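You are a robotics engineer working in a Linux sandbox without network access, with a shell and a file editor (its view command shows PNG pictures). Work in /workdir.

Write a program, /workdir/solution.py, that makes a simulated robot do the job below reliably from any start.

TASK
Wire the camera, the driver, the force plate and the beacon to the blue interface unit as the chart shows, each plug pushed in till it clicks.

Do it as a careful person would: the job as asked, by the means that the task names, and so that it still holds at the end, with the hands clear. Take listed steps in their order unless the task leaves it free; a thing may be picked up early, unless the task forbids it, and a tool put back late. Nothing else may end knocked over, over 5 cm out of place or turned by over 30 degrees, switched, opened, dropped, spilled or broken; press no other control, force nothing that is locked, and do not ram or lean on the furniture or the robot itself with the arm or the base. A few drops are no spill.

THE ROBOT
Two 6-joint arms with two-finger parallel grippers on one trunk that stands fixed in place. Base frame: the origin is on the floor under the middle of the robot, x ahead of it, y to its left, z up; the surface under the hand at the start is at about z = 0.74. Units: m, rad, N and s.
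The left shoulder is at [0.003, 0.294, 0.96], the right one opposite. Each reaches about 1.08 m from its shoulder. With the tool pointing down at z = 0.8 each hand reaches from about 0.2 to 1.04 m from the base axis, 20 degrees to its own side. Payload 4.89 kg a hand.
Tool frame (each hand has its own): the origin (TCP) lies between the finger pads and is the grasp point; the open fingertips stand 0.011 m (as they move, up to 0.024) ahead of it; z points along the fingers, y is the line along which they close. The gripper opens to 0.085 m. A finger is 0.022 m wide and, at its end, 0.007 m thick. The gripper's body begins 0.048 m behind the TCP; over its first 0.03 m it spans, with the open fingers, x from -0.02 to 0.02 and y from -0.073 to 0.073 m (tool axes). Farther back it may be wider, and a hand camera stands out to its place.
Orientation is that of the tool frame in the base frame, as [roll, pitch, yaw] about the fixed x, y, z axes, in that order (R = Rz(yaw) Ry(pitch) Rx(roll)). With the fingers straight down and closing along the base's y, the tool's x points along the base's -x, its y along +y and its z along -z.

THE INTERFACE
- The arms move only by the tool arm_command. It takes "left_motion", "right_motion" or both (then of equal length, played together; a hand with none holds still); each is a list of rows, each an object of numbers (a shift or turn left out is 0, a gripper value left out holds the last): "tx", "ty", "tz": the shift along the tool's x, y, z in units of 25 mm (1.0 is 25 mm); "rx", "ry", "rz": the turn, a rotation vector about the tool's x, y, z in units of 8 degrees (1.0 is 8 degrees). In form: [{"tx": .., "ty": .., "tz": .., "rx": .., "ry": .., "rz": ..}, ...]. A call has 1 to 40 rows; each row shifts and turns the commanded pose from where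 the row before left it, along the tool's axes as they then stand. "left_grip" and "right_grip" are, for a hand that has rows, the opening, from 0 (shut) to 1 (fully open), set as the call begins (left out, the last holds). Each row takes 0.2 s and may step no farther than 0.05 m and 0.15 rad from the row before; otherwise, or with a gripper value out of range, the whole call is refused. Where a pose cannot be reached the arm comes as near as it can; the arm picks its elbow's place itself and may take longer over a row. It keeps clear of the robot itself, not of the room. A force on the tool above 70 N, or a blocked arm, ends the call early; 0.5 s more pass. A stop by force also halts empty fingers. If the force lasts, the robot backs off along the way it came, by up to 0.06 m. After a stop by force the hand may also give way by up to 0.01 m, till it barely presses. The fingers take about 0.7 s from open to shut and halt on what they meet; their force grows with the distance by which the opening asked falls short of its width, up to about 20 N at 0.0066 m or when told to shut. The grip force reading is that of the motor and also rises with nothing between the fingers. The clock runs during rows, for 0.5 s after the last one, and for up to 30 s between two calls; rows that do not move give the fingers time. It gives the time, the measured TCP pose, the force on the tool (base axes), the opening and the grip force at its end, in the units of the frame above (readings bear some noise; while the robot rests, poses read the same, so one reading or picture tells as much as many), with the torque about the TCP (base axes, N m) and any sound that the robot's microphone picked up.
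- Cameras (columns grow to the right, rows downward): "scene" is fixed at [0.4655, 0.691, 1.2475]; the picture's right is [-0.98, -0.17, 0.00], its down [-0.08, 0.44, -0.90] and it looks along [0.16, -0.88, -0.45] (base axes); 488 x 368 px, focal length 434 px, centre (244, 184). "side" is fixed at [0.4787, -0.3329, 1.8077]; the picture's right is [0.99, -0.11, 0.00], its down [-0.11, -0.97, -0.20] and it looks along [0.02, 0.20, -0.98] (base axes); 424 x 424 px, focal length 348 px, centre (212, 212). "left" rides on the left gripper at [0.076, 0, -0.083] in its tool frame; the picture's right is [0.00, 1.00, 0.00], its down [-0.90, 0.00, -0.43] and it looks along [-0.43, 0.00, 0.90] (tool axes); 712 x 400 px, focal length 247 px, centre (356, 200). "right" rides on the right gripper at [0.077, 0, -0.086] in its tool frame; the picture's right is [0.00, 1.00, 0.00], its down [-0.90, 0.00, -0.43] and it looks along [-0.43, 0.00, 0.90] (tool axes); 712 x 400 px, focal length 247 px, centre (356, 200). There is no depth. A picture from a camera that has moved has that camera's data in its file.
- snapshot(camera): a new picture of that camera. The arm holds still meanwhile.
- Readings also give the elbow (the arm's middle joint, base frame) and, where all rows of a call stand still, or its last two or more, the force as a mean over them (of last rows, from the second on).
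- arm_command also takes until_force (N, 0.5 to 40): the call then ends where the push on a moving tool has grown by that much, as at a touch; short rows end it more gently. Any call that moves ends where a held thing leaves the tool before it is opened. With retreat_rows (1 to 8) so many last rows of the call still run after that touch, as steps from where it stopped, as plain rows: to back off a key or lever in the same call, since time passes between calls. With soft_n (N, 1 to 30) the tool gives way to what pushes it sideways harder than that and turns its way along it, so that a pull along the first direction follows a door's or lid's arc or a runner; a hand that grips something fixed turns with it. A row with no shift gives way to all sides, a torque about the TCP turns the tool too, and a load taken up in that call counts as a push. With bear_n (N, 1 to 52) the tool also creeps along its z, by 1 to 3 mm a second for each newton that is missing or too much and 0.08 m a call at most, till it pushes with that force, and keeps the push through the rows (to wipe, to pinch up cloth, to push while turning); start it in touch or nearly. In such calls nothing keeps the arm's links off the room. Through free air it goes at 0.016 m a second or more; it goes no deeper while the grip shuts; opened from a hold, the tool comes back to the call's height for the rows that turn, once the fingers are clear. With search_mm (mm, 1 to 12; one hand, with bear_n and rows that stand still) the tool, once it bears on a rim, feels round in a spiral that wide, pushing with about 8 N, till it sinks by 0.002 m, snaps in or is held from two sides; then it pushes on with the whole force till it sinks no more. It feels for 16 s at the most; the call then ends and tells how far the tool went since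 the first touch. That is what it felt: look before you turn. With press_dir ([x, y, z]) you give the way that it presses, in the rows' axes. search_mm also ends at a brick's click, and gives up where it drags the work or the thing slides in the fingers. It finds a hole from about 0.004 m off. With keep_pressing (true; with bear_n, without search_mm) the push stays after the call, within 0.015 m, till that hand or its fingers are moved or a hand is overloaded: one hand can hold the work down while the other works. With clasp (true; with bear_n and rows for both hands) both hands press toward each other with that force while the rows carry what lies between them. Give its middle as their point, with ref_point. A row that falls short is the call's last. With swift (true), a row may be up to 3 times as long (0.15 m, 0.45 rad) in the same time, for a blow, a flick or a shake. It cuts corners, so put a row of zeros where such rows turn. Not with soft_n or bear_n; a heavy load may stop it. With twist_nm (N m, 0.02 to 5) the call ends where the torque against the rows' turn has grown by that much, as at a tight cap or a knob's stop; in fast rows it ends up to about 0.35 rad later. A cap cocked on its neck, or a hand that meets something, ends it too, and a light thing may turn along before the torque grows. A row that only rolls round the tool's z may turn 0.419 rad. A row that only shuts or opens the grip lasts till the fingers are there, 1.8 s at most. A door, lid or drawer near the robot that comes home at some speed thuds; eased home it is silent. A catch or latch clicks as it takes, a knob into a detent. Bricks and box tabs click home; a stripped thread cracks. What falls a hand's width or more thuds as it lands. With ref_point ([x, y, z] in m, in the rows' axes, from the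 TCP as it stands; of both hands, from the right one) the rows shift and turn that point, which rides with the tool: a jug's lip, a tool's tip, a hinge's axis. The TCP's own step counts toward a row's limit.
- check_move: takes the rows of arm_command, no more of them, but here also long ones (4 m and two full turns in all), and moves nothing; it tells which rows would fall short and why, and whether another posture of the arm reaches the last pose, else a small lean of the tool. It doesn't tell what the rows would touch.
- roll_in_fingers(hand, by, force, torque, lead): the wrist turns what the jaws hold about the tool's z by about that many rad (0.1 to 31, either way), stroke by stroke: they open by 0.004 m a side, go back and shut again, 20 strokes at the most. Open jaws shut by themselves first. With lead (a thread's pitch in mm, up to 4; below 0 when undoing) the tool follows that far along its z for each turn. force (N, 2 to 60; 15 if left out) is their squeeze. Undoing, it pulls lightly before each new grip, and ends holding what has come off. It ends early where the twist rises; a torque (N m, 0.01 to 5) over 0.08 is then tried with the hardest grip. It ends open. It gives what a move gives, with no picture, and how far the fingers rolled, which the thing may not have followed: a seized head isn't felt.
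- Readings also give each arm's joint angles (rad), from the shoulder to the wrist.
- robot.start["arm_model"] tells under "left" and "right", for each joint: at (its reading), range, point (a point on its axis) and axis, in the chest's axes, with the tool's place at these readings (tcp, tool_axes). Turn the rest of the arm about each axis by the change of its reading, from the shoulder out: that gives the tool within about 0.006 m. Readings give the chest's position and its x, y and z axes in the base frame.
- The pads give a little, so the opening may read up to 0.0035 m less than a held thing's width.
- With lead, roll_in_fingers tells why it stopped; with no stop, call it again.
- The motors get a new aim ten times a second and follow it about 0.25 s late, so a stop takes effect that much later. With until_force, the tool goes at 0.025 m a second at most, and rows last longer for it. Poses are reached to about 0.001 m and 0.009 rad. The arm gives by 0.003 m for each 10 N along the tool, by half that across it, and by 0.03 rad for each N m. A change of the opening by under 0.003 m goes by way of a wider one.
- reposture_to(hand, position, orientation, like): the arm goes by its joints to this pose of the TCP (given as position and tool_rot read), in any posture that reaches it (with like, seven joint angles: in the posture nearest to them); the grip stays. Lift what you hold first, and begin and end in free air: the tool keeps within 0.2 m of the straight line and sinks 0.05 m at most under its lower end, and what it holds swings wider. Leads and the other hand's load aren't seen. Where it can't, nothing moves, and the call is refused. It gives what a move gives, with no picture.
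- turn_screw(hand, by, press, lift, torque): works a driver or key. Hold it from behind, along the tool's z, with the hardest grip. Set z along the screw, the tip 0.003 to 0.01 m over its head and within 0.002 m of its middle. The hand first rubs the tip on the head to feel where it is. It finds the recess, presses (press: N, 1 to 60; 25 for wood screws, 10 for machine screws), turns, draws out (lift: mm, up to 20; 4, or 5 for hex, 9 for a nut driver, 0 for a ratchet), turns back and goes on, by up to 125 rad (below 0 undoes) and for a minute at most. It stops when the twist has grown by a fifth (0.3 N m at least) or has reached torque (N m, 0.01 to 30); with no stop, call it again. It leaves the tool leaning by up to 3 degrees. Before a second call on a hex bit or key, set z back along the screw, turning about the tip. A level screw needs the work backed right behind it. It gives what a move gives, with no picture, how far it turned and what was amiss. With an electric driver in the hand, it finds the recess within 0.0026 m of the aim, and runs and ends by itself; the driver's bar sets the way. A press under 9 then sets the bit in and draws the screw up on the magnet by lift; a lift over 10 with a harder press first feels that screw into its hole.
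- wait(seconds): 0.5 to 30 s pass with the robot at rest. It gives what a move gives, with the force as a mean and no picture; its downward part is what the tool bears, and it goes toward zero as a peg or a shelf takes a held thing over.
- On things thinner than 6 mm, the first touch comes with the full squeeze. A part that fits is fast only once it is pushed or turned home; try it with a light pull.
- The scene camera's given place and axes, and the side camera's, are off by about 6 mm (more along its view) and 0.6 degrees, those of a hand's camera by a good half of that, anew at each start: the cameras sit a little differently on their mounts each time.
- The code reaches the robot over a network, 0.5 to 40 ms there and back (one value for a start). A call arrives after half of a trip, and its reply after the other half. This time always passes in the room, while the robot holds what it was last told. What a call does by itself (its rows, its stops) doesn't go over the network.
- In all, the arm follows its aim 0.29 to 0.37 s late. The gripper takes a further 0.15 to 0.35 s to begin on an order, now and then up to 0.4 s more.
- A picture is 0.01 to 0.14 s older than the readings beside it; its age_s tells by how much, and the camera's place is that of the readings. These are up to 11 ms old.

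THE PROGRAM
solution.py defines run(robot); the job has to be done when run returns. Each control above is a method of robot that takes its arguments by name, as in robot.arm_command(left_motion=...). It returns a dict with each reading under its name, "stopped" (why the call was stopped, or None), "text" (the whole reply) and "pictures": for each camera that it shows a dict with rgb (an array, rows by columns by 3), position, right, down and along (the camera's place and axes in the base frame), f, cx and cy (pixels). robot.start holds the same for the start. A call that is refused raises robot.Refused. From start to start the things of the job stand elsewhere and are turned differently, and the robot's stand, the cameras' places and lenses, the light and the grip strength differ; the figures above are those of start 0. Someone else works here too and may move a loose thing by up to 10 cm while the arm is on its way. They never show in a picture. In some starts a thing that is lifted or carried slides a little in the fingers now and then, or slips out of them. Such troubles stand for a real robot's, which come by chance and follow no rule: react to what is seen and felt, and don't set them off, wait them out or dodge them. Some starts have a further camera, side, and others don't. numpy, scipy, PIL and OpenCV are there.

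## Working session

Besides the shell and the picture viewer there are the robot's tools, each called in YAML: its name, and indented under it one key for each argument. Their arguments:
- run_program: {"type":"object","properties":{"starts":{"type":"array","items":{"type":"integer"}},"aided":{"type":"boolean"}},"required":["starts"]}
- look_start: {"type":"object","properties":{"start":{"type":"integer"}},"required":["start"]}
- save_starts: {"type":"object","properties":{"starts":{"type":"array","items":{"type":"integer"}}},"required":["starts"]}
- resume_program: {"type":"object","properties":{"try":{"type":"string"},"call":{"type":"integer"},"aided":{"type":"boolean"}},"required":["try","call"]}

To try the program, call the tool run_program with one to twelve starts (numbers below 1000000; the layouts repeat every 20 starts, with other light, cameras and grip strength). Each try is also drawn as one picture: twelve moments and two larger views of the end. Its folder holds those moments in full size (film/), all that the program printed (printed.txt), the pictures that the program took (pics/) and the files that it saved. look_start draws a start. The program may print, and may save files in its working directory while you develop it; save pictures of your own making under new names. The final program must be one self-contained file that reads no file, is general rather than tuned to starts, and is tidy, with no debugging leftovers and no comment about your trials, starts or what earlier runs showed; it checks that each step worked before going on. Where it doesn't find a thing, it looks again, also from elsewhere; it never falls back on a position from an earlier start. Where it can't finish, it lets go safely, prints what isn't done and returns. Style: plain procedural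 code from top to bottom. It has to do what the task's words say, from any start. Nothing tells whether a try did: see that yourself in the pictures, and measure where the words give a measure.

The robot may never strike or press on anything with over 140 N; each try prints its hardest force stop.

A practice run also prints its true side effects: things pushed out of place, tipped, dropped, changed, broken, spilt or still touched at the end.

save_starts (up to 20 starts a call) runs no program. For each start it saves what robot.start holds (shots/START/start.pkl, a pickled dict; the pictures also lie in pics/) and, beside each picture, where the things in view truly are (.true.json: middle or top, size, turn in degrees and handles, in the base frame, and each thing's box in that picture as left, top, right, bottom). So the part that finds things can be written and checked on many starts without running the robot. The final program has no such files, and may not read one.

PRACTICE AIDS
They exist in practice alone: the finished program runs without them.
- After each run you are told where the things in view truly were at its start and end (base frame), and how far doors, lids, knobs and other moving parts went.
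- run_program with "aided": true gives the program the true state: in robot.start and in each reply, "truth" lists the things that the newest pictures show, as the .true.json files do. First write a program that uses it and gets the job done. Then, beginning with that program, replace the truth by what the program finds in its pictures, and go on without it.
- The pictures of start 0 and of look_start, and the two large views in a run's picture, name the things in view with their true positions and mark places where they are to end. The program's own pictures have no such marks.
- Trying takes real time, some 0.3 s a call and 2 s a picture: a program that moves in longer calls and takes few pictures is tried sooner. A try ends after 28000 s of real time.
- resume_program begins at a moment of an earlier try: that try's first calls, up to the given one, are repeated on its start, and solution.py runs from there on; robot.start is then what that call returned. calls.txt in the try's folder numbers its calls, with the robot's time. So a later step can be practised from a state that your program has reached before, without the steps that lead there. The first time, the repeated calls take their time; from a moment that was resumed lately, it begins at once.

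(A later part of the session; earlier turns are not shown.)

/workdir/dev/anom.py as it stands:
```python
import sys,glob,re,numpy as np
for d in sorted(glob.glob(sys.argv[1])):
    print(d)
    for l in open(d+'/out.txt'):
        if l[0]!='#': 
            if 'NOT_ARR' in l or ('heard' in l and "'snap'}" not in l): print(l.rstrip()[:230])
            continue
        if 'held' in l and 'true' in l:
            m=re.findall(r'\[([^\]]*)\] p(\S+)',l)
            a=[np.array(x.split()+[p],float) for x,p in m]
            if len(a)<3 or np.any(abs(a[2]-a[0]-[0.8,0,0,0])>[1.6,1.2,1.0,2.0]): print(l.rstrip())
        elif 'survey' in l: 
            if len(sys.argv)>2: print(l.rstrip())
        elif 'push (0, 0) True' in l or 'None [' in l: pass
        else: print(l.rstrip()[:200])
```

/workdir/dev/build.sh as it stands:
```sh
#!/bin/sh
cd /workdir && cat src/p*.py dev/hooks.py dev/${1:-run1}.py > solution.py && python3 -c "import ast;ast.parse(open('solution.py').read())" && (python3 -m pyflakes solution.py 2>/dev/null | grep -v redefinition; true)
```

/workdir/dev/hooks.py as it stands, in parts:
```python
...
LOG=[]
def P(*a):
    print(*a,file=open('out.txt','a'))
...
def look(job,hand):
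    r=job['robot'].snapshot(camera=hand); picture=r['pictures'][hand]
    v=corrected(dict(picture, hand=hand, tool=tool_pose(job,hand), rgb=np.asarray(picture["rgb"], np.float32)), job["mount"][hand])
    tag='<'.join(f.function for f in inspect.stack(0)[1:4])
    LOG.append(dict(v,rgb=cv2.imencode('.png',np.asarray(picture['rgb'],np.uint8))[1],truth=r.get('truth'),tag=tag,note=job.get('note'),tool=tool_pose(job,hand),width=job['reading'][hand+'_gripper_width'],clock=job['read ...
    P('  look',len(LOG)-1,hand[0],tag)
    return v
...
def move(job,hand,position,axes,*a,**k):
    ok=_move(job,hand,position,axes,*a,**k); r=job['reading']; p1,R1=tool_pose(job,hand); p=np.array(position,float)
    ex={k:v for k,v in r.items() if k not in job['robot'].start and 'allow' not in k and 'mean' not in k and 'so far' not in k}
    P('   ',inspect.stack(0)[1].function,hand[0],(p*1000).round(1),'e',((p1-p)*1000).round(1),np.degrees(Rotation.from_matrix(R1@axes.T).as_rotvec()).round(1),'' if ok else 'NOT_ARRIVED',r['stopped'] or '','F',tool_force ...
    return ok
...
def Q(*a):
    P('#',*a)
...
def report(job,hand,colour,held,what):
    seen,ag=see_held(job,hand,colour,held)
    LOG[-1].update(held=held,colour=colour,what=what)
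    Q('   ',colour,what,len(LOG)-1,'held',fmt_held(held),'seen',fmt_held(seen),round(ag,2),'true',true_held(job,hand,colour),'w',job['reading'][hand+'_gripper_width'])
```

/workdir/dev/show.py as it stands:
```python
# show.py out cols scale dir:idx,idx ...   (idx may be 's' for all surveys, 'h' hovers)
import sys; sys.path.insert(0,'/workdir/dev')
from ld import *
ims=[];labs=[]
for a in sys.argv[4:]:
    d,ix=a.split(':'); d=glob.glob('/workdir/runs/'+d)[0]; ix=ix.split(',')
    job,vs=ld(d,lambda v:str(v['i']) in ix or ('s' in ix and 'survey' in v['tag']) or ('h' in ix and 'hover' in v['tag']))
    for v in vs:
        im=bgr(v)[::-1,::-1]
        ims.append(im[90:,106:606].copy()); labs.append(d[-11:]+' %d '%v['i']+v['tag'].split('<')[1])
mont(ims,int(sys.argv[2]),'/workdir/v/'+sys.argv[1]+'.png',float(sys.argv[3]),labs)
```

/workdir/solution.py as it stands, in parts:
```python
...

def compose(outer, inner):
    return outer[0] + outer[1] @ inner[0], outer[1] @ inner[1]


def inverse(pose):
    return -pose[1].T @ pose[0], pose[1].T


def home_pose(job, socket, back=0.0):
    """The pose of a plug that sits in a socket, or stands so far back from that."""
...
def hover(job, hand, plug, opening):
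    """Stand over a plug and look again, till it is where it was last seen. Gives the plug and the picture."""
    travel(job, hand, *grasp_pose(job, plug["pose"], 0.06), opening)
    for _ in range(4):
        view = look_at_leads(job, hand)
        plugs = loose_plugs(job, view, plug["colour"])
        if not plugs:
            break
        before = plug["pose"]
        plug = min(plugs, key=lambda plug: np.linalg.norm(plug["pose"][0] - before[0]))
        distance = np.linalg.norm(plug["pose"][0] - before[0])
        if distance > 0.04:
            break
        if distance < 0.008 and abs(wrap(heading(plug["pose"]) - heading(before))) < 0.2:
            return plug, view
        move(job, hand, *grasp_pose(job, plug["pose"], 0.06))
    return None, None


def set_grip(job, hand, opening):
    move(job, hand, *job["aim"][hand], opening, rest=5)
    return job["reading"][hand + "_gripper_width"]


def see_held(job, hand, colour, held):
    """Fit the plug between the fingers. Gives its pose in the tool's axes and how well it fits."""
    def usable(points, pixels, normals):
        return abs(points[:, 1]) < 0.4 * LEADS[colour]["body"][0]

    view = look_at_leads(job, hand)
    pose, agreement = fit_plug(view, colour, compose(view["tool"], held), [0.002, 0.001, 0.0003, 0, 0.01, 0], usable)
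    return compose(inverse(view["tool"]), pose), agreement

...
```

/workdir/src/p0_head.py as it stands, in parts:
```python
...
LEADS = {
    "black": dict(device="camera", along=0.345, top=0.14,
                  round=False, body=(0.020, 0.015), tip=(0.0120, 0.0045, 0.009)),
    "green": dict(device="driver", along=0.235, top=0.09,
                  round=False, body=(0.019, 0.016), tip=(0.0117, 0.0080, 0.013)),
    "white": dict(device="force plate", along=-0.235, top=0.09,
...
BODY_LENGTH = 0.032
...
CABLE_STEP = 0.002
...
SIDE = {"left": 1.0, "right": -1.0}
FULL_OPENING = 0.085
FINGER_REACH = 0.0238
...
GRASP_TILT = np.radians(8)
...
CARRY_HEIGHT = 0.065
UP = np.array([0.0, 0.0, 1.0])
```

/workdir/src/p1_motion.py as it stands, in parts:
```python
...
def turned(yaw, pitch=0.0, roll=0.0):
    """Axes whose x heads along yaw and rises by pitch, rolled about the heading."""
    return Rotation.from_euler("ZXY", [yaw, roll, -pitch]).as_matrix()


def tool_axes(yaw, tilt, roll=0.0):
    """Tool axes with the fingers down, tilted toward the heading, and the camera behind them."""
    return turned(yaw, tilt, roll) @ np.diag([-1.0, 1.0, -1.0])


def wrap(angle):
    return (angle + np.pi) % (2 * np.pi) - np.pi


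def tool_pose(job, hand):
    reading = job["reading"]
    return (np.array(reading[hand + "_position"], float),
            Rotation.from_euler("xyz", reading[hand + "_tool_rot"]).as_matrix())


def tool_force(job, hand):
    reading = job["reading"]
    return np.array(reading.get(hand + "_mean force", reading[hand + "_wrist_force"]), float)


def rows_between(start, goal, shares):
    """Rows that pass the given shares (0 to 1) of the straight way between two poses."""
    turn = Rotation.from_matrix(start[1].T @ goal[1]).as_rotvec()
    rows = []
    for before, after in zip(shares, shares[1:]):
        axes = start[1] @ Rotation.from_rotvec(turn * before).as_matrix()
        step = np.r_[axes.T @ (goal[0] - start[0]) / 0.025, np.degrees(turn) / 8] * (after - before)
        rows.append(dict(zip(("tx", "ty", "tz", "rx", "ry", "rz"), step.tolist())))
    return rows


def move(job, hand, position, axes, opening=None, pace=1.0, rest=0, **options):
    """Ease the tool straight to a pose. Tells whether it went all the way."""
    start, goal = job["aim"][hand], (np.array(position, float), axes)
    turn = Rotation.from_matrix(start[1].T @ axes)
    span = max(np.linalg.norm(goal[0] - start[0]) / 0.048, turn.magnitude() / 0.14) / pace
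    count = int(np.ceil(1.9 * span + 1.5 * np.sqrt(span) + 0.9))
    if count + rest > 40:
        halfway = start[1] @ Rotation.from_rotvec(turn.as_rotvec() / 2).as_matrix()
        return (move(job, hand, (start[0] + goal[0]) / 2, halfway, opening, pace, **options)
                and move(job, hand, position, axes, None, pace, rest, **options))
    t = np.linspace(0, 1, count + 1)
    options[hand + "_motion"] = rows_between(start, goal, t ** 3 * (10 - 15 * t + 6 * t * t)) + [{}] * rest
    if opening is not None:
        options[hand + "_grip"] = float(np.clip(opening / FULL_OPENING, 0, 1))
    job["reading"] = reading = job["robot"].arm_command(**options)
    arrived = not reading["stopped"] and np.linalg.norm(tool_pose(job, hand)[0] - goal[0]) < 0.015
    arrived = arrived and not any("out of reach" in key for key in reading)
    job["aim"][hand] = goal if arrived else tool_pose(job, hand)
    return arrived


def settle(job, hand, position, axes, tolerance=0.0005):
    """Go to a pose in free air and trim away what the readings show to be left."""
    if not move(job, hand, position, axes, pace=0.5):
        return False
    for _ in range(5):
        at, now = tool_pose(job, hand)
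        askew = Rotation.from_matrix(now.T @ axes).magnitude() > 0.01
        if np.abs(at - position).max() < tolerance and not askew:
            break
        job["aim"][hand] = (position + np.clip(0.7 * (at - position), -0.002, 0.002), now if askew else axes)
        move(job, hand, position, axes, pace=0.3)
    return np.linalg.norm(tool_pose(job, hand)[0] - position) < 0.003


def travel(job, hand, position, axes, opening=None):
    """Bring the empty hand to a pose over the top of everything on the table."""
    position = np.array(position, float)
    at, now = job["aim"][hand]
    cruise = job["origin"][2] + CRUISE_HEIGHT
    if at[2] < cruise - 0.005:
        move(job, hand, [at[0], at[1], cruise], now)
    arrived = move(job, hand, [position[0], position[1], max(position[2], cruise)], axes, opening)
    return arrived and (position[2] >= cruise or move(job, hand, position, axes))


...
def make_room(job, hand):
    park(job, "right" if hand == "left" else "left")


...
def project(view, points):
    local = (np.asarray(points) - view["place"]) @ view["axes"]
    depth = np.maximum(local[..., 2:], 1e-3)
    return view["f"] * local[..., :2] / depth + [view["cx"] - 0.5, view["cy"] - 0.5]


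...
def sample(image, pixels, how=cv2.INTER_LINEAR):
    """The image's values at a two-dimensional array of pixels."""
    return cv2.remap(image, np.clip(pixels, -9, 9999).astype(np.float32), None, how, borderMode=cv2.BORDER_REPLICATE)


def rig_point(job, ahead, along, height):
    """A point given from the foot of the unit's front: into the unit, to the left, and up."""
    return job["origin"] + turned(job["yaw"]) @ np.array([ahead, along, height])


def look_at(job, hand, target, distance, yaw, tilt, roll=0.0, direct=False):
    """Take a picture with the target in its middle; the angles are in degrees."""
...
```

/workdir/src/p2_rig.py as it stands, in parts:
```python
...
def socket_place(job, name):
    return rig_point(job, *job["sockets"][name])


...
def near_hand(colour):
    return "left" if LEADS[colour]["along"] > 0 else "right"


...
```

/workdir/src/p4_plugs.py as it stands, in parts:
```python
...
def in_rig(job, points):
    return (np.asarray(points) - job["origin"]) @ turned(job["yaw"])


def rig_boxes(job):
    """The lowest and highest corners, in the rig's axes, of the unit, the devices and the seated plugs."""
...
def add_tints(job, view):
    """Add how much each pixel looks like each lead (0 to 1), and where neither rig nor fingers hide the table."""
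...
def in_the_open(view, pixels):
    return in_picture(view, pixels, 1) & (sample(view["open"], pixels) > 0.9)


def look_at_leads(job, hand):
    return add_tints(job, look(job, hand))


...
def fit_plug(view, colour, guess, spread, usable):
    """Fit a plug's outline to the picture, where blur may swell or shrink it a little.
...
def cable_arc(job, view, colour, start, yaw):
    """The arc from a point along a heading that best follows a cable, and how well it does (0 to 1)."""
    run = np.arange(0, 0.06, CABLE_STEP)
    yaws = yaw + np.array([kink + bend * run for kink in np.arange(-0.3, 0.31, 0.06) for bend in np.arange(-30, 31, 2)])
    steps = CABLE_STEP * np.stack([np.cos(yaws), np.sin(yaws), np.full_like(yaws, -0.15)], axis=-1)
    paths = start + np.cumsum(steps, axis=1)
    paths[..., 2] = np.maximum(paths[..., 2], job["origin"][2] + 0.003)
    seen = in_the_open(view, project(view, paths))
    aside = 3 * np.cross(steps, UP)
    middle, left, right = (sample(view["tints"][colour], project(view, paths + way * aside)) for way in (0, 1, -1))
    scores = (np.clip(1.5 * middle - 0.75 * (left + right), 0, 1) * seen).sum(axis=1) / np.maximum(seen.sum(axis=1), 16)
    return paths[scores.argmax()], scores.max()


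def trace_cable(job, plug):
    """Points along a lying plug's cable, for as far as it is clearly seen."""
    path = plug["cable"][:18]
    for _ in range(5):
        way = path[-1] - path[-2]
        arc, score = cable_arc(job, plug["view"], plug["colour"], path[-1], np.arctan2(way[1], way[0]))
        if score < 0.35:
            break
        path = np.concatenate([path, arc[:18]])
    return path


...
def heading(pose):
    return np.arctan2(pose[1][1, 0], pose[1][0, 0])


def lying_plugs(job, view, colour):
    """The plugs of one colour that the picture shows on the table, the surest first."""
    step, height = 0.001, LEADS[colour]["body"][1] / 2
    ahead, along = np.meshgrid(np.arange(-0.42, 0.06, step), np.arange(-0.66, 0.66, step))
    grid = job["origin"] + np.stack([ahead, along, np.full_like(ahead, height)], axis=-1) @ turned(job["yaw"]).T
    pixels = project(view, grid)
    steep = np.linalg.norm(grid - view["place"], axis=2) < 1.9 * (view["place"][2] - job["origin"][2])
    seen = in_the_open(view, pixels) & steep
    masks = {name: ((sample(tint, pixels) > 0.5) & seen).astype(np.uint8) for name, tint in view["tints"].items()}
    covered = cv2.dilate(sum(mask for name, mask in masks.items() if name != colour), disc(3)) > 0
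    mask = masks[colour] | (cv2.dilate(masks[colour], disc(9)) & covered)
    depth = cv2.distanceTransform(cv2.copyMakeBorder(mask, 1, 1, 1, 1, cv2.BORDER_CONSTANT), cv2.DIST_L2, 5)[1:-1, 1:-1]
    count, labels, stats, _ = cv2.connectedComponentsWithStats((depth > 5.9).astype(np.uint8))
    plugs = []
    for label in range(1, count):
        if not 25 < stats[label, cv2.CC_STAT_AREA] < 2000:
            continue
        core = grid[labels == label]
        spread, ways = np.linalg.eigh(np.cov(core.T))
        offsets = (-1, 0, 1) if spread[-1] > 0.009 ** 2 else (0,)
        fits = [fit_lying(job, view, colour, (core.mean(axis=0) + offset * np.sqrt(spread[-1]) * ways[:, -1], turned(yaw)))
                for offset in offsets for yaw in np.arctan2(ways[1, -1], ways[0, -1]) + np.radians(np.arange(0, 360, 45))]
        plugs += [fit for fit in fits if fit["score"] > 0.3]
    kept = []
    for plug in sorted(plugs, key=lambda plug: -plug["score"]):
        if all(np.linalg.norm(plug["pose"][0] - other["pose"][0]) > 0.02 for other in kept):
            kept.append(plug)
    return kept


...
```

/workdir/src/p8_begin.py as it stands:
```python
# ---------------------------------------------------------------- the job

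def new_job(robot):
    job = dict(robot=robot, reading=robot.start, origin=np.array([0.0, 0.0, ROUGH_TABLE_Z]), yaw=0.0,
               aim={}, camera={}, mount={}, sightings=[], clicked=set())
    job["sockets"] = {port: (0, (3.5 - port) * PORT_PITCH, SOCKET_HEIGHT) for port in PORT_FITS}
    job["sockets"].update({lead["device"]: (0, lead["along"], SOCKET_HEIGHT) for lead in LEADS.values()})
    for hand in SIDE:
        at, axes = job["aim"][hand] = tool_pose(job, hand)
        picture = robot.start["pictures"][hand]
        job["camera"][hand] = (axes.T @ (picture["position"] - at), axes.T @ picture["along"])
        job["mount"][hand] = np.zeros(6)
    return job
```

View /workdir/v/a.png

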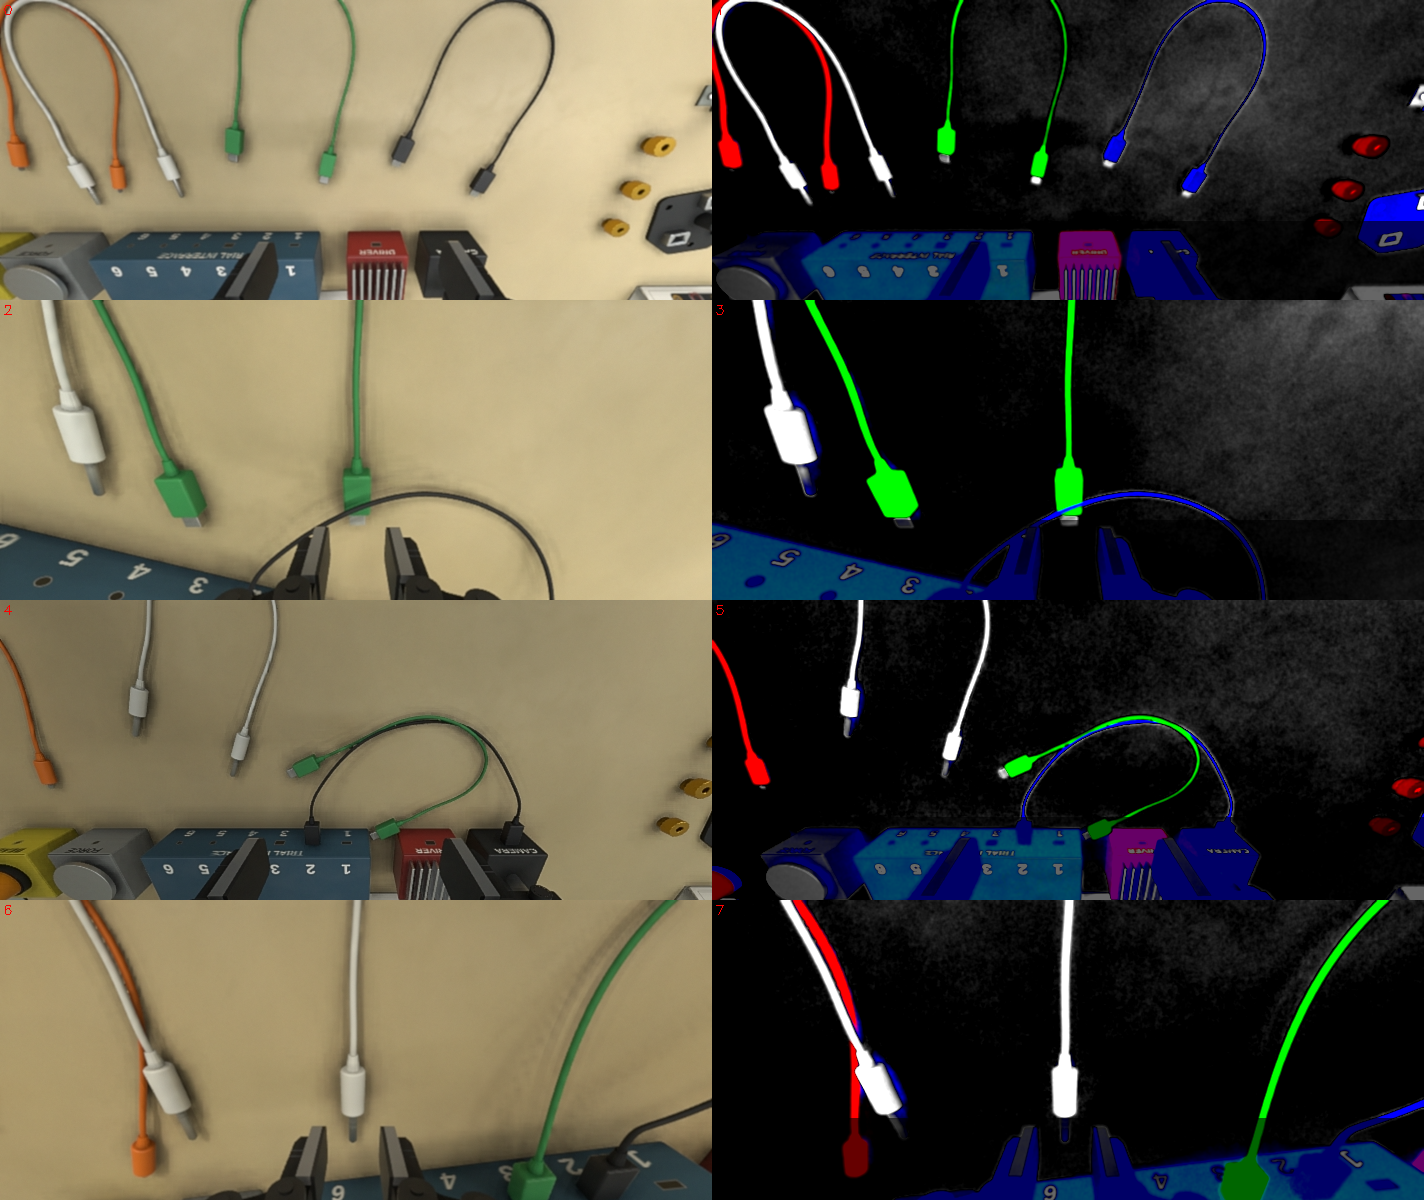

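```bash
cd /workdir && sed -i 's/np.clip(1.5 \* middle - 0.75 \* (left + right), 0, 1)/np.clip(3 * middle - 1.5 * (left + right), 0, 1)/' src/p4_plugs.py && python3 - <<'E'
p='/workdir/src/p4_plugs.py'; s=open(p).read()
s=s.replace('''    scores = (np.clip(3 * middle - 1.5 * (left + right), 0, 1) * seen).sum(axis=1) / np.maximum(seen.sum(axis=1), 16)
''','''    ridge = np.tanh(np.maximum(3 * middle - 1.5 * (left + right), 0))
    scores = (ridge * seen).sum(axis=1) / np.maximum(seen.sum(axis=1), 16)
''')
open(p,'w').write(s)
p='/workdir/src/p1_motion.py'; s=open(p).read()
s=s.replace('tolerance=0.0005):','tolerance=0.0007):').replace('for _ in range(5):\n        at, now = tool_pose','for _ in range(4):\n        at, now = tool_pose')
s=s.replace('''    arrived = not reading["stopped"]''','''    job["snaps"] += "snap" in str(reading.get("heard"))
    arrived = not reading["stopped"]''')
s=s.replace('''def tool_pose(job''','''def compose(outer, inner):
    return outer[0] + outer[1] @ inner[0], outer[1] @ inner[1]


def inverse(pose):
    return -pose[1].T @ pose[0], pose[1].T


def tool_pose(job''')
s=s.replace('''def rows_between''','''def grip_width(job, hand):
    return job["reading"][hand + "_gripper_width"]


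def rows_between''')
s=s.replace('''def travel(job''','''def set_grip(job, hand, opening):
    move(job, hand, *job["aim"][hand], opening, rest=5)
    return grip_width(job, hand)


def let_go(job, hand):
    """Open the fingers a little and draw them up."""
    set_grip(job, hand, min(grip_width(job, hand) + 0.010, 0.032))
    at, axes = job["aim"][hand]
    move(job, hand, at - 0.035 * axes[:, 2], axes, pace=0.5)


def travel(job''')
open(p,'w').write(s)
p='/workdir/src/p8_begin.py'; s=open(p).read()
s=s.replace('clicked=set())','clicked=set(), snaps=0)')
open(p,'w').write(s)
p='/workdir/src/p0_head.py'; s=open(p).read()
s=s.replace('FULL_OPENING =','SHOULDER_ASIDE = 0.294\nEASY_REACH = 0.88\nFULL_OPENING =')
open(p,'w').write(s)
E
cat > src/p5_pick.py <<'E'
# ---------------------------------------------------------------- picking a plug up

def survey(job, colour, count, along):
    """Look down from one place after another till so many loose plugs of a colour are found."""
    plugs = []
    for ahead, shift in ((-0.05, 0), (0.02, 0), (-0.05, 0.13), (-0.05, -0.13), (-0.13, 0), (-0.03, 0.26), (-0.03, -0.26)):
        target = rig_point(job, ahead, along + shift, 0)
        hand = choose_hand(job, colour, [target])
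        view = add_tints(job, look_at(job, hand, target, 0.36, 0, 0))
        plugs = distinct(plugs + lying_plugs(job, view, colour))
        if len(plugs) >= count and plugs[count - 1]["score"] > 0.6:
            break
    return plugs[:count]


def choose_hand(job, colour, places):
    """The hand on the lead's side, unless only the other reaches the places with ease. Parks the idle hand."""
    reach = {hand: max(np.hypot(place[0], place[1] - side * SHOULDER_ASIDE) for place in places)
             for hand, side in SIDE.items()}
    hand = near_hand(colour) if reach[near_hand(colour)] < EASY_REACH else min(reach, key=reach.get)
    make_room(job, hand)
    return hand


def hand_fits(job, tool, opening):
    """Tells whether fingers, knuckles, palm and camera keep clear of the rig at a pose and above it."""
    gap = opening / 2
    layers = ((0, 0.024, 0.011, gap + 0.008), (0, 0.0, 0.012, gap + 0.014), (0, -0.015, 0.02, gap + 0.024),
              (0, -0.03, 0.02, gap + 0.04), (0, -0.045, 0.02, 0.068), (0, -0.078, 0.042, 0.07), (0.08, -0.06, 0.03, 0.035))
    points = [(x + u * half_x, v * half_y, z) for x, z, half_x, half_y in layers
              for u in np.linspace(-1, 1, 5) for v in np.linspace(-1, 1, 9)]
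    local = in_rig(job, tool[0] + np.array(points) @ tool[1].T)[:, None]
    boxes = rig_boxes(job)
    return not np.all((local > boxes[:, 0] - [0.003, 0.003, 1]) & (local < boxes[:, 1] + 0.003), axis=2).any()


def fingers_at(job, place, yaw, clearance, tilt=GRASP_TILT):
    """The tool's pose with the fingertips so far above a place on the table."""
    axes = tool_axes(yaw, tilt)
    return np.r_[place[:2], job["origin"][2] + clearance] - FINGER_REACH * axes[:, 2], axes


def crowding(job, view, place, yaw, ahead, aside, colours=tuple(LEADS)):
    """The shares of two mirrored patches, left and right of a place, in which leads are seen."""
    x, y = np.meshgrid(np.arange(*ahead, 0.001), np.arange(*aside, 0.001))
    shares = []
    for side in (1, -1):
        patch = np.stack([x, side * y, np.zeros_like(x)], axis=-1) @ turned(yaw).T + place
        pixels = project(view, patch)
        tint = np.max([sample(view["tints"][colour], pixels) for colour in colours], axis=0)
        shares.append(np.mean((tint > 0.6) & in_the_open(view, pixels)))
    return np.array(shares)


def clear_spot(job, plug, near, nearest):
    """A place for a plug's middle, at least so far before the rig, with no other lead around."""
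    others = [colour for colour in LEADS if colour != plug["colour"]]
    along = in_rig(job, near)[1]
    spots = [rig_point(job, -back, np.clip(along + shift, -0.38, 0.38), 0.008)
             for back in np.arange(min(nearest, 0.2), 0.21, 0.02) for shift in np.arange(-0.1, 0.101, 0.02)]
    return min(spots, key=lambda spot: np.linalg.norm(spot - near)
               + 2 * crowding(job, plug["view"], spot, job["yaw"], (-0.03, 0.04), (0, 0.03), others).sum())


def touch_down(job, hand, place, yaw, clearance, tilt=GRASP_TILT):
    """Lower the fingers till they are so far above the table or meet something. Gives their height."""
    if not move(job, hand, *fingers_at(job, place, yaw, clearance, tilt), until_force=5):
        at, axes = tool_pose(job, hand)
        clearance = (at + FINGER_REACH * axes[:, 2] - job["origin"])[2] + 0.001
    settle(job, hand, *fingers_at(job, place, yaw, clearance, tilt), tolerance=0.001)
    return clearance


def pull_clear(job, hand, plug, socket, tries):
    """Pinch the cable behind a plug that cannot be grasped as it lies, and draw the plug into the open."""
    path = trace_cable(job, plug)
    pinches = []
    for index in range(6, len(path) - 3, 3):
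        way = path[index - 3] - path[index + 3]
        along_cable = np.arctan2(way[1], way[0])
        yaw = job["yaw"] + wrap(2 * (along_cable - job["yaw"])) / 2
        if hand_fits(job, fingers_at(job, path[index], yaw, 0, 0), 0.018):
            crowd = crowding(job, plug["view"], path[index], yaw, (-0.014, 0.014), (0.006, 0.019)).sum()
            pinches.append((abs(index * CABLE_STEP - 0.02 - 0.04 * (tries % 3)) + crowd, index, yaw, along_cable))
    Q('   pinches', len(path), [(round(float(p[0]),3), p[1]) for p in sorted(pinches)[:3]])
    if not pinches:
        return
    _, index, yaw, along_cable = min(pinches)
    travel(job, hand, *fingers_at(job, path[index], yaw, 0.03, 0), 0.018)
    if touch_down(job, hand, path[index], yaw, -0.003, 0) < 0.008 and 0.001 < set_grip(job, hand, 0) < 0.0075:
        centre, axes = plug["pose"]
        ahead, along, _ = in_rig(job, centre)
        toward = np.clip(job["sockets"][socket][1] - along, -0.04, 0.04)
        spot = clear_spot(job, plug, rig_point(job, ahead - 0.06, along + toward, 0.008), max(0.11, 0.04 - ahead))
        turn = np.clip(wrap(job["yaw"] - heading(plug["pose"])), -0.7, 0.7)
        place = spot + turned(turn) @ (path[index] - centre)
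        Q('   pull to', (in_rig(job, spot)*1000).round(), 'pinch', (in_rig(job, path[index])*1000).round(), '->', (in_rig(job, place)*1000).round())
        move(job, hand, *fingers_at(job, path[index], yaw, 0.012, 0))
        if move(job, hand, *fingers_at(job, place, yaw + turn, 0.012, 0), until_force=4):
            move(job, hand, *fingers_at(job, place, yaw + turn, 0.006, 0))
    let_go(job, hand)


def hover(job, hand, plug, opening):
    """Stand over a plug and look again. Gives the plug as it now lies, or None if it has been moved."""
    before = plug["pose"]
    travel(job, hand, *fingers_at(job, before[0], heading(before), 0.08), opening)
    for plug in lying_plugs(job, look_at_leads(job, hand), plug["colour"]):
        if np.linalg.norm(plug["pose"][0] - before[0]) < 0.012 and abs(wrap(heading(plug["pose"]) - heading(before))) < 0.3:
            return plug
    return None


def pick_up(job, hand, plug, insist):
    """Take a lying plug by its body. Gives its pose in the tool's axes, or "moved" or "hindered"."""
    lead = LEADS[plug["colour"]]
    width = lead["body"][0]
    opening = width + 0.009
    if not hand_fits(job, fingers_at(job, plug["pose"][0], heading(plug["pose"]), 0.003), opening):
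        Q('   hand does not fit')
        return "hindered"
    plug = hover(job, hand, plug, opening)
    if plug is None:
        return "moved"
    (centre, axes), yaw = plug["pose"], heading(plug["pose"])
    beside = (width / 2 + 0.002, width / 2 + 0.008)
    crossed = {back: crowding(job, plug["view"], centre + 0.005 * UP, yaw, (-back - 0.013, 0.013 - back), beside).min()
               for back in (0.0015, 0.005, 0.009)}
    back = min(crossed, key=lambda back: crossed[back] + 3 * back)
    hooked = crowding(job, plug["view"], centre + 0.005 * UP, yaw, (0, BODY_LENGTH / 2 + lead["tip"][2] + 0.012), beside)
    Q('   crossed', {k: round(float(v), 2) for k, v in crossed.items()}, 'hooked', hooked.round(2), 'view', len(LOG) - 1)
    if crossed[back] > 0.08 and not insist:
        return "hindered"
    place = centre - back * axes[:, 0]
    move(job, hand, *fingers_at(job, place, yaw, 0.028))
    for clearance in (0.003, 0.006):
        if touch_down(job, hand, place, yaw, clearance) > 0.0075:
            break
        if abs(set_grip(job, hand, 0) - width) < 0.0015:
            at, tool = tool_pose(job, hand)
            held = (tool.T @ (centre - at) * [1, 0, 1], tool_axes(0, np.arcsin(-tool[2, 0])).T)
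            if hooked.min() > 0.02:
                move(job, hand, at - (lead["tip"][2] + 0.022) * axes[:, 0] + 0.002 * UP, tool, until_force=4)
            return held
        Q('   width', grip_width(job, hand))
        set_grip(job, hand, opening)
    move(job, hand, *fingers_at(job, place, yaw, 0.06))
    return "hindered"


E
cat > src/p6_insert.py <<'E'
# ---------------------------------------------------------------- plugging in

def home_pose(job, socket, back=0.0):
    """The pose of a plug that sits in a socket, or stands so far back from that."""
    axes = turned(job["yaw"])
    return socket_place(job, socket) - (BODY_LENGTH / 2 + back) * axes[:, 0], axes


def move_plug(job, hand, held, pose, **options):
    return move(job, hand, *compose(pose, inverse(held)), **options)


def holding(job, hand, colour):
    return abs(grip_width(job, hand) - LEADS[colour]["body"][0]) < 0.003


def see_held(job, hand, colour, held):
    """Fit the plug between the fingers. Gives its pose in the tool's axes and how well it fits."""
    view = look_at_leads(job, hand)
    pose, agreement = fit_plug(view, colour, compose(view["tool"], held), [0.002, 0.001, 0.0003, 0, 0.01, 0],
                               lambda points, pixels: abs(points[:, 1]) < 0.4 * LEADS[colour]["body"][0])
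    return compose(inverse(view["tool"]), pose), agreement


def bring_before(job, hand, colour, held, socket):
    """Carry the plug to a place before its socket and look at it. Gives its pose in the tool's axes, or None."""
    centre, axes = compose(job["aim"][hand], held)
    before = home_pose(job, socket, 0.075)
    height = job["origin"][2] + CARRY_HEIGHT
    for pose in ((np.r_[centre[:2], height], axes), (np.r_[before[0][:2], height], before[1]), before):
        if not (move_plug(job, hand, held, pose, pace=0.6) and holding(job, hand, colour)):
            Q('   LOST', grip_width(job, hand)); look(job, hand)
            return None
    seen, agreement = report(job, hand, colour, held, 'staged')
    if agreement < 0.4 or abs(seen[0][0] - held[0][0]) > 0.005:
        return None
    return seen[0] * [1, 0, 1], seen[1]


def push_in(job, hand, colour, held, socket, offset):
    """Push the held plug into a socket in small steps, giving way sideways. Tells whether it clicked."""
    length = LEADS[colour]["tip"][2]
    home, axes = home_pose(job, socket)
    aim = np.r_[-length - 0.003, offset]
    settle(job, hand, *compose((home + axes @ aim, axes), inverse(held)))
    move(job, hand, *job["aim"][hand], rest=4)
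    unloaded, snaps = tool_force(job, hand), job["snaps"]
    while aim[0] < 0.012 and job["snaps"] == snaps and holding(job, hand, colour):
        aim[0] += 0.004 if 0.006 - length < aim[0] < -0.008 else 0.002
        move_plug(job, hand, held, (home + axes @ aim, axes), rest=3)
        force = (tool_force(job, hand) - unloaded) @ axes
        depth = length + (compose(tool_pose(job, hand), held)[0] - home) @ axes[:, 0]
        P('      aim',(aim*1000).round(1),'depth',round(depth*1000,1),'force',force.round(1))
        if -force[0] > (9 if depth < 0.003 else 22):
            break
        aim[1:] += 0.0001 * force[1:] * (abs(force[1:]) > 2.5)
    clicked = job["snaps"] > snaps
    for aim[0] in (aim[0] + 0.001, min(aim[0], 0)) if clicked else (-length - 0.004,):
        move_plug(job, hand, held, (home + axes @ aim, axes), rest=2)
    return clicked


def lay_down(job, hand, plug, held, socket):
    """Put a held plug on a clear part of the table before its socket."""
    spot = clear_spot(job, plug, home_pose(job, socket, 0.11)[0], 0.11)
    centre, axes = compose(job["aim"][hand], held)
    height = job["origin"][2] + CARRY_HEIGHT
    move_plug(job, hand, held, (np.r_[centre[:2], height], axes))
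    move_plug(job, hand, held, (np.r_[spot[:2], height], turned(job["yaw"])), pace=0.6)
    move_plug(job, hand, held, (spot, turned(job["yaw"])), until_force=4)


def plug_in(job, hand, plug, held, socket):
    """Bring a held plug to its socket, push it home and let go. Tells whether it clicked."""
    colour = plug["colour"]
    seen = bring_before(job, hand, colour, held, socket)
    clicked = False
    for offset in ((0, 0), (0, 0.002), (0, -0.002), (0, 0.004), (0.0015, 0), (-0.0015, 0)):
        if seen and not clicked and holding(job, hand, colour):
            clicked = push_in(job, hand, colour, seen, socket, offset)
            Q(colour, socket, 'push', offset, clicked)
            report(job, hand, colour, held, 'pushed')
    if not clicked and grip_width(job, hand) > 0.002:
        lay_down(job, hand, plug, held, socket)
    let_go(job, hand)
    return clicked


def next_end(job, plugs, free):
    """Pair a loose plug with a free socket, so that the lead stays untwisted and clear of its other plug."""
    if len(plugs) == 1:
        return plugs[0], min(free, key=lambda socket: np.linalg.norm(socket_place(job, socket) - plugs[0]["pose"][0]))
    to_left = sum(plug["pose"][1][:, 1] for plug in plugs) + 0.5 * turned(job["yaw"])[:, 1]
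    plugs = sorted(plugs, key=lambda plug: plug["pose"][0] @ to_left)
    costs = []
    for socket, other, side in zip(free, plugs[::-1], (1, -1)):
        ahead, along, _ = in_rig(job, other["pose"][0])
        costs.append(abs(side * (along - job["sockets"][socket][1]) - 0.17) + 2 * max(ahead + 0.1, 0))
    return plugs[np.argmin(costs)], free[np.argmin(costs)]


def wire_lead(job, colour, port):
    """Plug both ends of a lead in, looking afresh before every try."""
    sockets = sorted((LEADS[colour]["device"], port), key=lambda socket: job["sockets"][socket][1])
    pulls = 0
    for _ in range(12):
        free = [socket for socket in sockets if socket not in job["clicked"]]
        plugs = free and survey(job, colour, len(free), np.mean([job["sockets"][socket][1] for socket in sockets]))
        if not plugs:
            break
        Q(colour, 'survey', len(LOG)-1, [((in_rig(job, p["pose"][0])[:2]*1000).round().tolist(), round(np.degrees(heading(p["pose"]))), round(float(p["score"]),2)) for p in plugs])
        plug, socket = next_end(job, plugs, free)
        hand = choose_hand(job, colour, [plug["pose"][0], home_pose(job, socket, 0.03)[0]])
        held = pick_up(job, hand, plug, insist=pulls >= 2)
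        if isinstance(held, str): Q(colour, 'PICK', held, len(LOG)-1)
        if held == "hindered":
            pull_clear(job, hand, plug, socket, pulls)
            pulls += 1
        elif held != "moved" and plug_in(job, hand, plug, held, socket):
            job["clicked"].add(socket)
            pulls = 0


E
python3 - <<'E'
p='/workdir/src/p4_plugs.py'; s=open(p).read()
s=s.replace('''    kept = []
    for plug in sorted(plugs''','''    return distinct(plugs)


def distinct(plugs):
    kept = []
    for plug in sorted(plugs''')
open(p,'w').write(s)
E
echo "    return seen,ag" >> dev/hooks.py; dev/build.sh
```

```text
(no output)
```

run_program:
  starts: [23,25,27]
  aided: true

```text
start 23: the program ran to its end; ended at 576 s after 340 calls; force stops 0; side effects: none; picture: runs/010_start23/film.png
truly, at the start (base frame, m): black lead middle [0.343, 0.134, 0.743]; black lead plug middle [0.43, 0.237, 0.747], turned -68.0 degrees; black lead plug middle [0.477, 0.122, 0.747], turned -68.0 degrees; green lead middle [0.409, -0.104, 0.743]; green lead plug middle [0.497, 0.0, 0.748], turned -68.0 degrees; green lead plug middle [0.545, -0.115, 0.748], turned -68.0 degrees; white lead middle [0.406, -0.246, 0.743]; white lead plug middle [0.541, -0.296, 0.748], turned -85.0 degrees; white lead plug middle [0.53, -0.173, 0.748], turned -85.0 degrees; orange lead middle [0.375, -0.429, 0.743]; orange lead plug middle [0.502, -0.475, 0.747], turned -83.0 degrees; orange lead plug middle [0.486, -0.352, 0.747], turned -83.0 degrees; wiring chart middle [0.874, -0.083, 0.873], turned -84.0 degrees; thumb nut middle [0.559, 0.48, 0.751], turned -90.0 degrees; thumb nut middle [0.497, 0.48, 0.751], turned -90.0 degrees; thumb nut middle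 [0.621, 0.48, 0.751], turned -90.0 degrees
truly, at the end (base frame, m): black lead middle [0.516, 0.09, 0.758]; black lead plug middle [0.615, 0.225, 0.78], turned -90.0 degrees; black lead plug middle [0.615, -0.049, 0.78], turned -92.0 degrees; green lead middle [0.505, 0.007, 0.759]; green lead plug middle [0.617, 0.115, 0.78], turned -90.0 degrees; green lead plug middle [0.617, -0.096, 0.78], turned -90.0 degrees; white lead middle [0.505, -0.249, 0.758]; white lead plug middle [0.626, -0.355, 0.78], turned -90.0 degrees; white lead plug middle [0.626, -0.143, 0.78], turned -90.0 degrees; orange lead middle [0.507, -0.352, 0.759]; orange lead plug middle [0.616, -0.465, 0.78], turned -90.0 degrees; orange lead plug middle [0.616, -0.238, 0.78], turned -90.0 degrees; gripper thumb middle [0.433, 0.56, 0.789], turned -90.0 degrees; thumb nut middle [0.497, 0.48, 0.751], turned -90.0 degrees; thumb nut middle [0.559, 0.48, 0.751], turned -90.0 degrees; gripper finger middle [0.441, 0.62, 0.789], turned -90.0 degrees
8 {2, 3, 'camera', 4, 6, 'beacon', 'driver', 'force plate'}

start 25: the program ran to its end; ended at 687 s after 385 calls; force stops 0; side effects: none; picture: runs/010_start25/film.png
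truly, at the start (base frame, m): black lead middle [0.527, 0.168, 0.743]; black lead plug middle [0.65, 0.225, 0.747], turned -93.0 degrees; black lead plug middle [0.644, 0.101, 0.747], turned -93.0 degrees; green lead middle [0.599, -0.04, 0.744]; green lead plug middle [0.724, 0.023, 0.748], turned -89.0 degrees; green lead plug middle [0.718, -0.102, 0.748], turned -91.0 degrees; white lead middle [0.574, -0.159, 0.744]; white lead plug middle [0.66, -0.273, 0.748], turned -119.0 degrees; white lead plug middle [0.719, -0.167, 0.748], turned -114.0 degrees; orange lead middle [0.588, -0.459, 0.743]; orange lead plug middle [0.722, -0.46, 0.747], turned -63.0 degrees; orange lead plug middle [0.666, -0.35, 0.747], turned -63.0 degrees; wiring chart middle [1.023, -0.192, 0.873], turned -94.0 degrees; thumb nut middle [0.647, 0.48, 0.751], turned -90.0 degrees; thumb nut middle [0.709, 0.48, 0.751], turned -90.0 degrees; thumb nut middle [0.771, 0.48, 0.751], turned -90.0 degrees
truly, at the end (base frame, m): black lead middle [0.666, 0.089, 0.761]; black lead plug middle [0.765, 0.225, 0.78], turned -90.0 degrees; black lead plug middle [0.765, -0.05, 0.78], turned -90.0 degrees; green lead middle [0.657, 0.004, 0.756]; green lead plug middle [0.767, 0.115, 0.78], turned -89.0 degrees; green lead plug middle [0.767, -0.097, 0.779], turned -89.0 degrees; white lead middle [0.659, -0.236, 0.758]; white lead plug middle [0.776, -0.355, 0.78], turned -90.0 degrees; white lead plug middle [0.776, -0.143, 0.78], turned -90.0 degrees; orange lead middle [0.657, -0.352, 0.759]; orange lead plug middle [0.766, -0.465, 0.78], turned -90.0 degrees; orange lead plug middle [0.766, -0.238, 0.78], turned -90.0 degrees; palm plate middle [0.768, 0.617, 0.753], turned -78.0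 degrees
8 {2, 3, 4, 6, 'driver', 'beacon', 'force plate', 'camera'}

start 27: the program ran to its end; ended at 601 s after 346 calls; force stops 0; side effects: none; picture: runs/010_start27/film.png
truly, at the start (base frame, m): black lead middle [0.483, 0.03, 0.744]; black lead plug middle [0.573, 0.128, 0.747], turned -65.0 degrees; black lead plug middle [0.618, 0.016, 0.747], turned -70.0 degrees; green lead middle [0.514, 0.055, 0.744]; green lead plug middle [0.648, 0.08, 0.748], turned -106.0 degrees; green lead plug middle [0.611, -0.039, 0.748], turned -105.0 degrees; white lead middle [0.468, -0.142, 0.743]; white lead plug middle [0.558, -0.254, 0.748], turned -116.0 degrees; white lead plug middle [0.612, -0.143, 0.748], turned -116.0 degrees; orange lead middle [0.509, -0.45, 0.743]; orange lead plug middle [0.615, -0.533, 0.747], turned -101.0 degrees; orange lead plug middle [0.638, -0.411, 0.747], turned -101.0 degrees
truly, at the end (base frame, m): black lead middle [0.616, 0.089, 0.757]; black lead plug middle [0.715, 0.225, 0.779], turned -90.0 degrees; black lead plug middle [0.715, -0.049, 0.78], turned -92.0 degrees; green lead middle [0.605, 0.01, 0.758]; green lead plug middle [0.717, 0.115, 0.78], turned -90.0 degrees; green lead plug middle [0.717, -0.096, 0.78], turned -90.0 degrees; white lead middle [0.605, -0.25, 0.758]; white lead plug middle [0.726, -0.355, 0.78], turned -90.0 degrees; white lead plug middle [0.726, -0.143, 0.78], turned -90.0 degrees; orange lead middle [0.606, -0.349, 0.759]; orange lead plug middle [0.715, -0.465, 0.78], turned -90.0 degrees; orange lead plug middle [0.715, -0.237, 0.78], turned -90.0 degrees; gripper thumb middle [0.533, 0.56, 0.789], turned -90.0 degrees; thumb nut middle [0.597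, 0.48, 0.751], turned -90.0 degrees; gripper finger middle [0.541, 0.62, 0.789], turned -90.0 degrees; thumb nut middle [0.659, 0.48, 0.751], turned -90.0 degrees
8 {'driver', 2, 3, 4, 6, 'beacon', 'camera', 'force plate'}
```

```bash
cd /workdir; python3 - <<'E'
s=open('dev/anom.py').read()
s=s.replace("elif 'push (0, 0) True' in l or","elif '0.0015: 0.0, 0.005: 0.0, 0.009: 0.0} hooked [0. 0.]' in l or 'push (0, 0) True' in l or").replace("print(l.rstrip()[:230])","print(re.sub(r'(stopped in row \\d+) \\(\\w+ hand\\): (.{40}).*( F \\[)',r'\\1 \\2\\3',l.strip())[:230])").replace("[1.6,1.2,1.0,2.0]","[2.3,1.2,1.2,2.0]")
open('dev/anom.py','w').write(s)
E
python3 dev/anom.py 'runs/010*'; python3 dev/show.py a 4 0.8 010*25:s
```

```text
runs/010_start23
#    crossed {0.0015: 0.0, 0.005: 0.0, 0.009: 0.0} hooked [0.08 0.09] view 36
touch_down l [491.4  -2.  766.6] e [1.1 0.2 7.9] [ 0.   0.1 -0.2] NOT_ARRIVED stopped in row 3 the force on the tool changed by as much F [-0.3  0.2  0.3] w 0.0282 0.1 t 267.3 {'stopped in row 3 (left hand)': "the force on the too
# green PICK hindered 36
#    pinches 108 [(0.002, 9), (0.004, 12), (0.008, 6)]
touch_down l [453.3 -17.9 760.9] e [-0.8  0.6  3.1] [-0.1 -0.   0.1] NOT_ARRIVED stopped in row 4 the force on the tool changed by as much F [0.2 0.3 0.2] w 0.0177 0.0 t 278.0 {'stopped in row 4 (left hand)': "the force on the too
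#    pull to [-196.  160.    8.] pinch [-179.  102.    5.] -> [-242.  159.    5.]
#    crossed {0.0015: 0.0, 0.005: 0.0, 0.009: 0.0} hooked [0.19 0.01] view 54
runs/010_start25
#    hand does not fit
# white PICK hindered 39
#    pinches 108 [(0.002, 9), (0.004, 12), (0.01, 15)]
touch_down r [ 707.4 -134.8  761. ] e [-0.1  0.6  6.4] [-0.   0.1 -0.2] NOT_ARRIVED stopped in row 4 the force on the tool changed by as much F [-0.8 -0.7  2.5] w 0.0183 0.0 t 336.6 {'stopped in row 4 (right hand)': "the force on 
#    pull to [-110.  -23.    8.] pinch [-74. -15.   5.] -> [-150.   -0.    5.]
#    hand does not fit
# white PICK hindered 44
#    pinches 108 [(0.007, 12), (0.01, 15), (0.024, 9)]
touch_down r [691.5 -97.6 761. ] e [0.3 0.4 7. ] [-0.1 -0.3  0.1] NOT_ARRIVED stopped in row 4 the force on the tool changed by as much F [ 0.1 -0.6  2.5] w 0.0184 0.2 t 428.0 {'stopped in row 4 (right hand)': "the force on the to
#    pull to [-110.  -24.    8.] pinch [-90.  22.   4.] -> [-162.  -25.    4.]
pull_clear r [ 619.9 -144.8  776. ] e [66.6 42.4 -0.1] [  0.3  -0.1 -17.7] NOT_ARRIVED stopped in row 3 the force on the tool changed by as much F [ 1.1 -0.2  0.5] w 0.0031 42.2 t 434.9 {'stopped in row 3 (right hand)': "the force
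#    hand does not fit
# white PICK hindered 45
#    pinches 108 [(0.03, 45), (0.035, 15), (0.036, 48)]
touch_down r [ 627.4 -107.7  761. ] e [-1.8 -0.4  3.1] [-0.1  0.3  0. ] NOT_ARRIVED stopped in row 4 the force on the tool changed by as much F [-0.8 -1.   0.5] w 0.0182 0.2 t 452.2 {'stopped in row 4 (right hand)': "the force on 
#    pull to [-110.  -23.    8.] pinch [-154.   12.    3.] -> [-222.  -33.    3.]
#    crossed {0.0015: 0.13, 0.005: 0.15, 0.009: 0.15} hooked [0.   0.05] view 47
touch_down r [644.4 -80.3 766.8] e [ 2.3  0.1 11.7] [-0.  -0.1 -0.1] NOT_ARRIVED stopped in row 3 the force on the tool changed by as much F [-0.6 -1.   1.1] w 0.025 0.1 t 482.0 {'stopped in row 3 (right hand)': "the force on the 
# white PICK hindered 47
#    pinches 108 [(0.002, 51), (0.004, 48), (0.008, 54)]
touch_down r [ 568.2 -178.7  761. ] e [-1.3 -0.2  3.2] [ 0.2  0.1 -0.3] NOT_ARRIVED stopped in row 4 the force on the tool changed by as much F [-1.   0.1  0.8] w 0.0181 0.2 t 493.8 {'stopped in row 4 (right hand)': "the force on 
#    pull to [-195.    3.    8.] pinch [-214.  -59.    3.] -> [-321.  -24.    3.]
pull_clear r [ 461.  -143.9  776. ] e [ 63.1 -20.2  -1.2] [-0.4 -0.2 23.4] NOT_ARRIVED stopped in row 7 the force on the tool changed by as much F [ 2.7 -2.8 -0.3] w 0.0032 41.7 t 501.8 {'stopped in row 7 (right hand)': "the force
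#    crossed {0.0015: 0.0, 0.005: 0.0, 0.009: 0.0} hooked [0.05 0.06] view 49
#    crossed {0.0015: 0.0, 0.005: 0.0, 0.009: 0.0} hooked [0.21 0.  ] view 57
runs/010_start27
move_plug l [635.5 -49.5 823.2] e [ 0.4  2.1 -0.8] [0.2 0.  0.5] NOT_ARRIVED stopped in row 12 the held thing left the tool; the comman F [0.1 0.5 0.8] w 0.0 32.9 t 135.8 {'stopped in row 12 (left hand)': 'the held thing left the 
#    LOST 0.0
#     black staged 32 held [-1.9 -0.  20.1] p8.1 y0.0 seen [-1.7 -0.4 20.1] p8.1 y0.0 1.0 true [-2.2  0.3 20.4] p10.2 y-0.1 w 0.02
#    hand does not fit
# green PICK hindered 35
#    pinches 108 [(0.046, 33), (0.052, 36), (0.058, 39)]
touch_down l [667.2 129.1 760.8] e [-0.3  0.9  3.5] [-0.2 -0.2  0.2] NOT_ARRIVED stopped in row 4 the force on the tool changed by as much F [ 0.   0.8 -0.4] w 0.0187 0.2 t 248.4 {'stopped in row 4 (left hand)': "the force on the 
#    pull to [-110.  218.    8.] pinch [-64. 249.   3.] -> [-203.  233.    3.]
touch_down r [ 544.3 -248.9  766.6] e [-1.2  0.4 -1.6] [-0.3  0.1  0.5] NOT_ARRIVED stopped in row 3 the force on the tool changed by as much F [-0.1 -0.8  0.7] w 0.025 0.1 t 387.9 {'stopped in row 3 (right hand)': "the force on t
```

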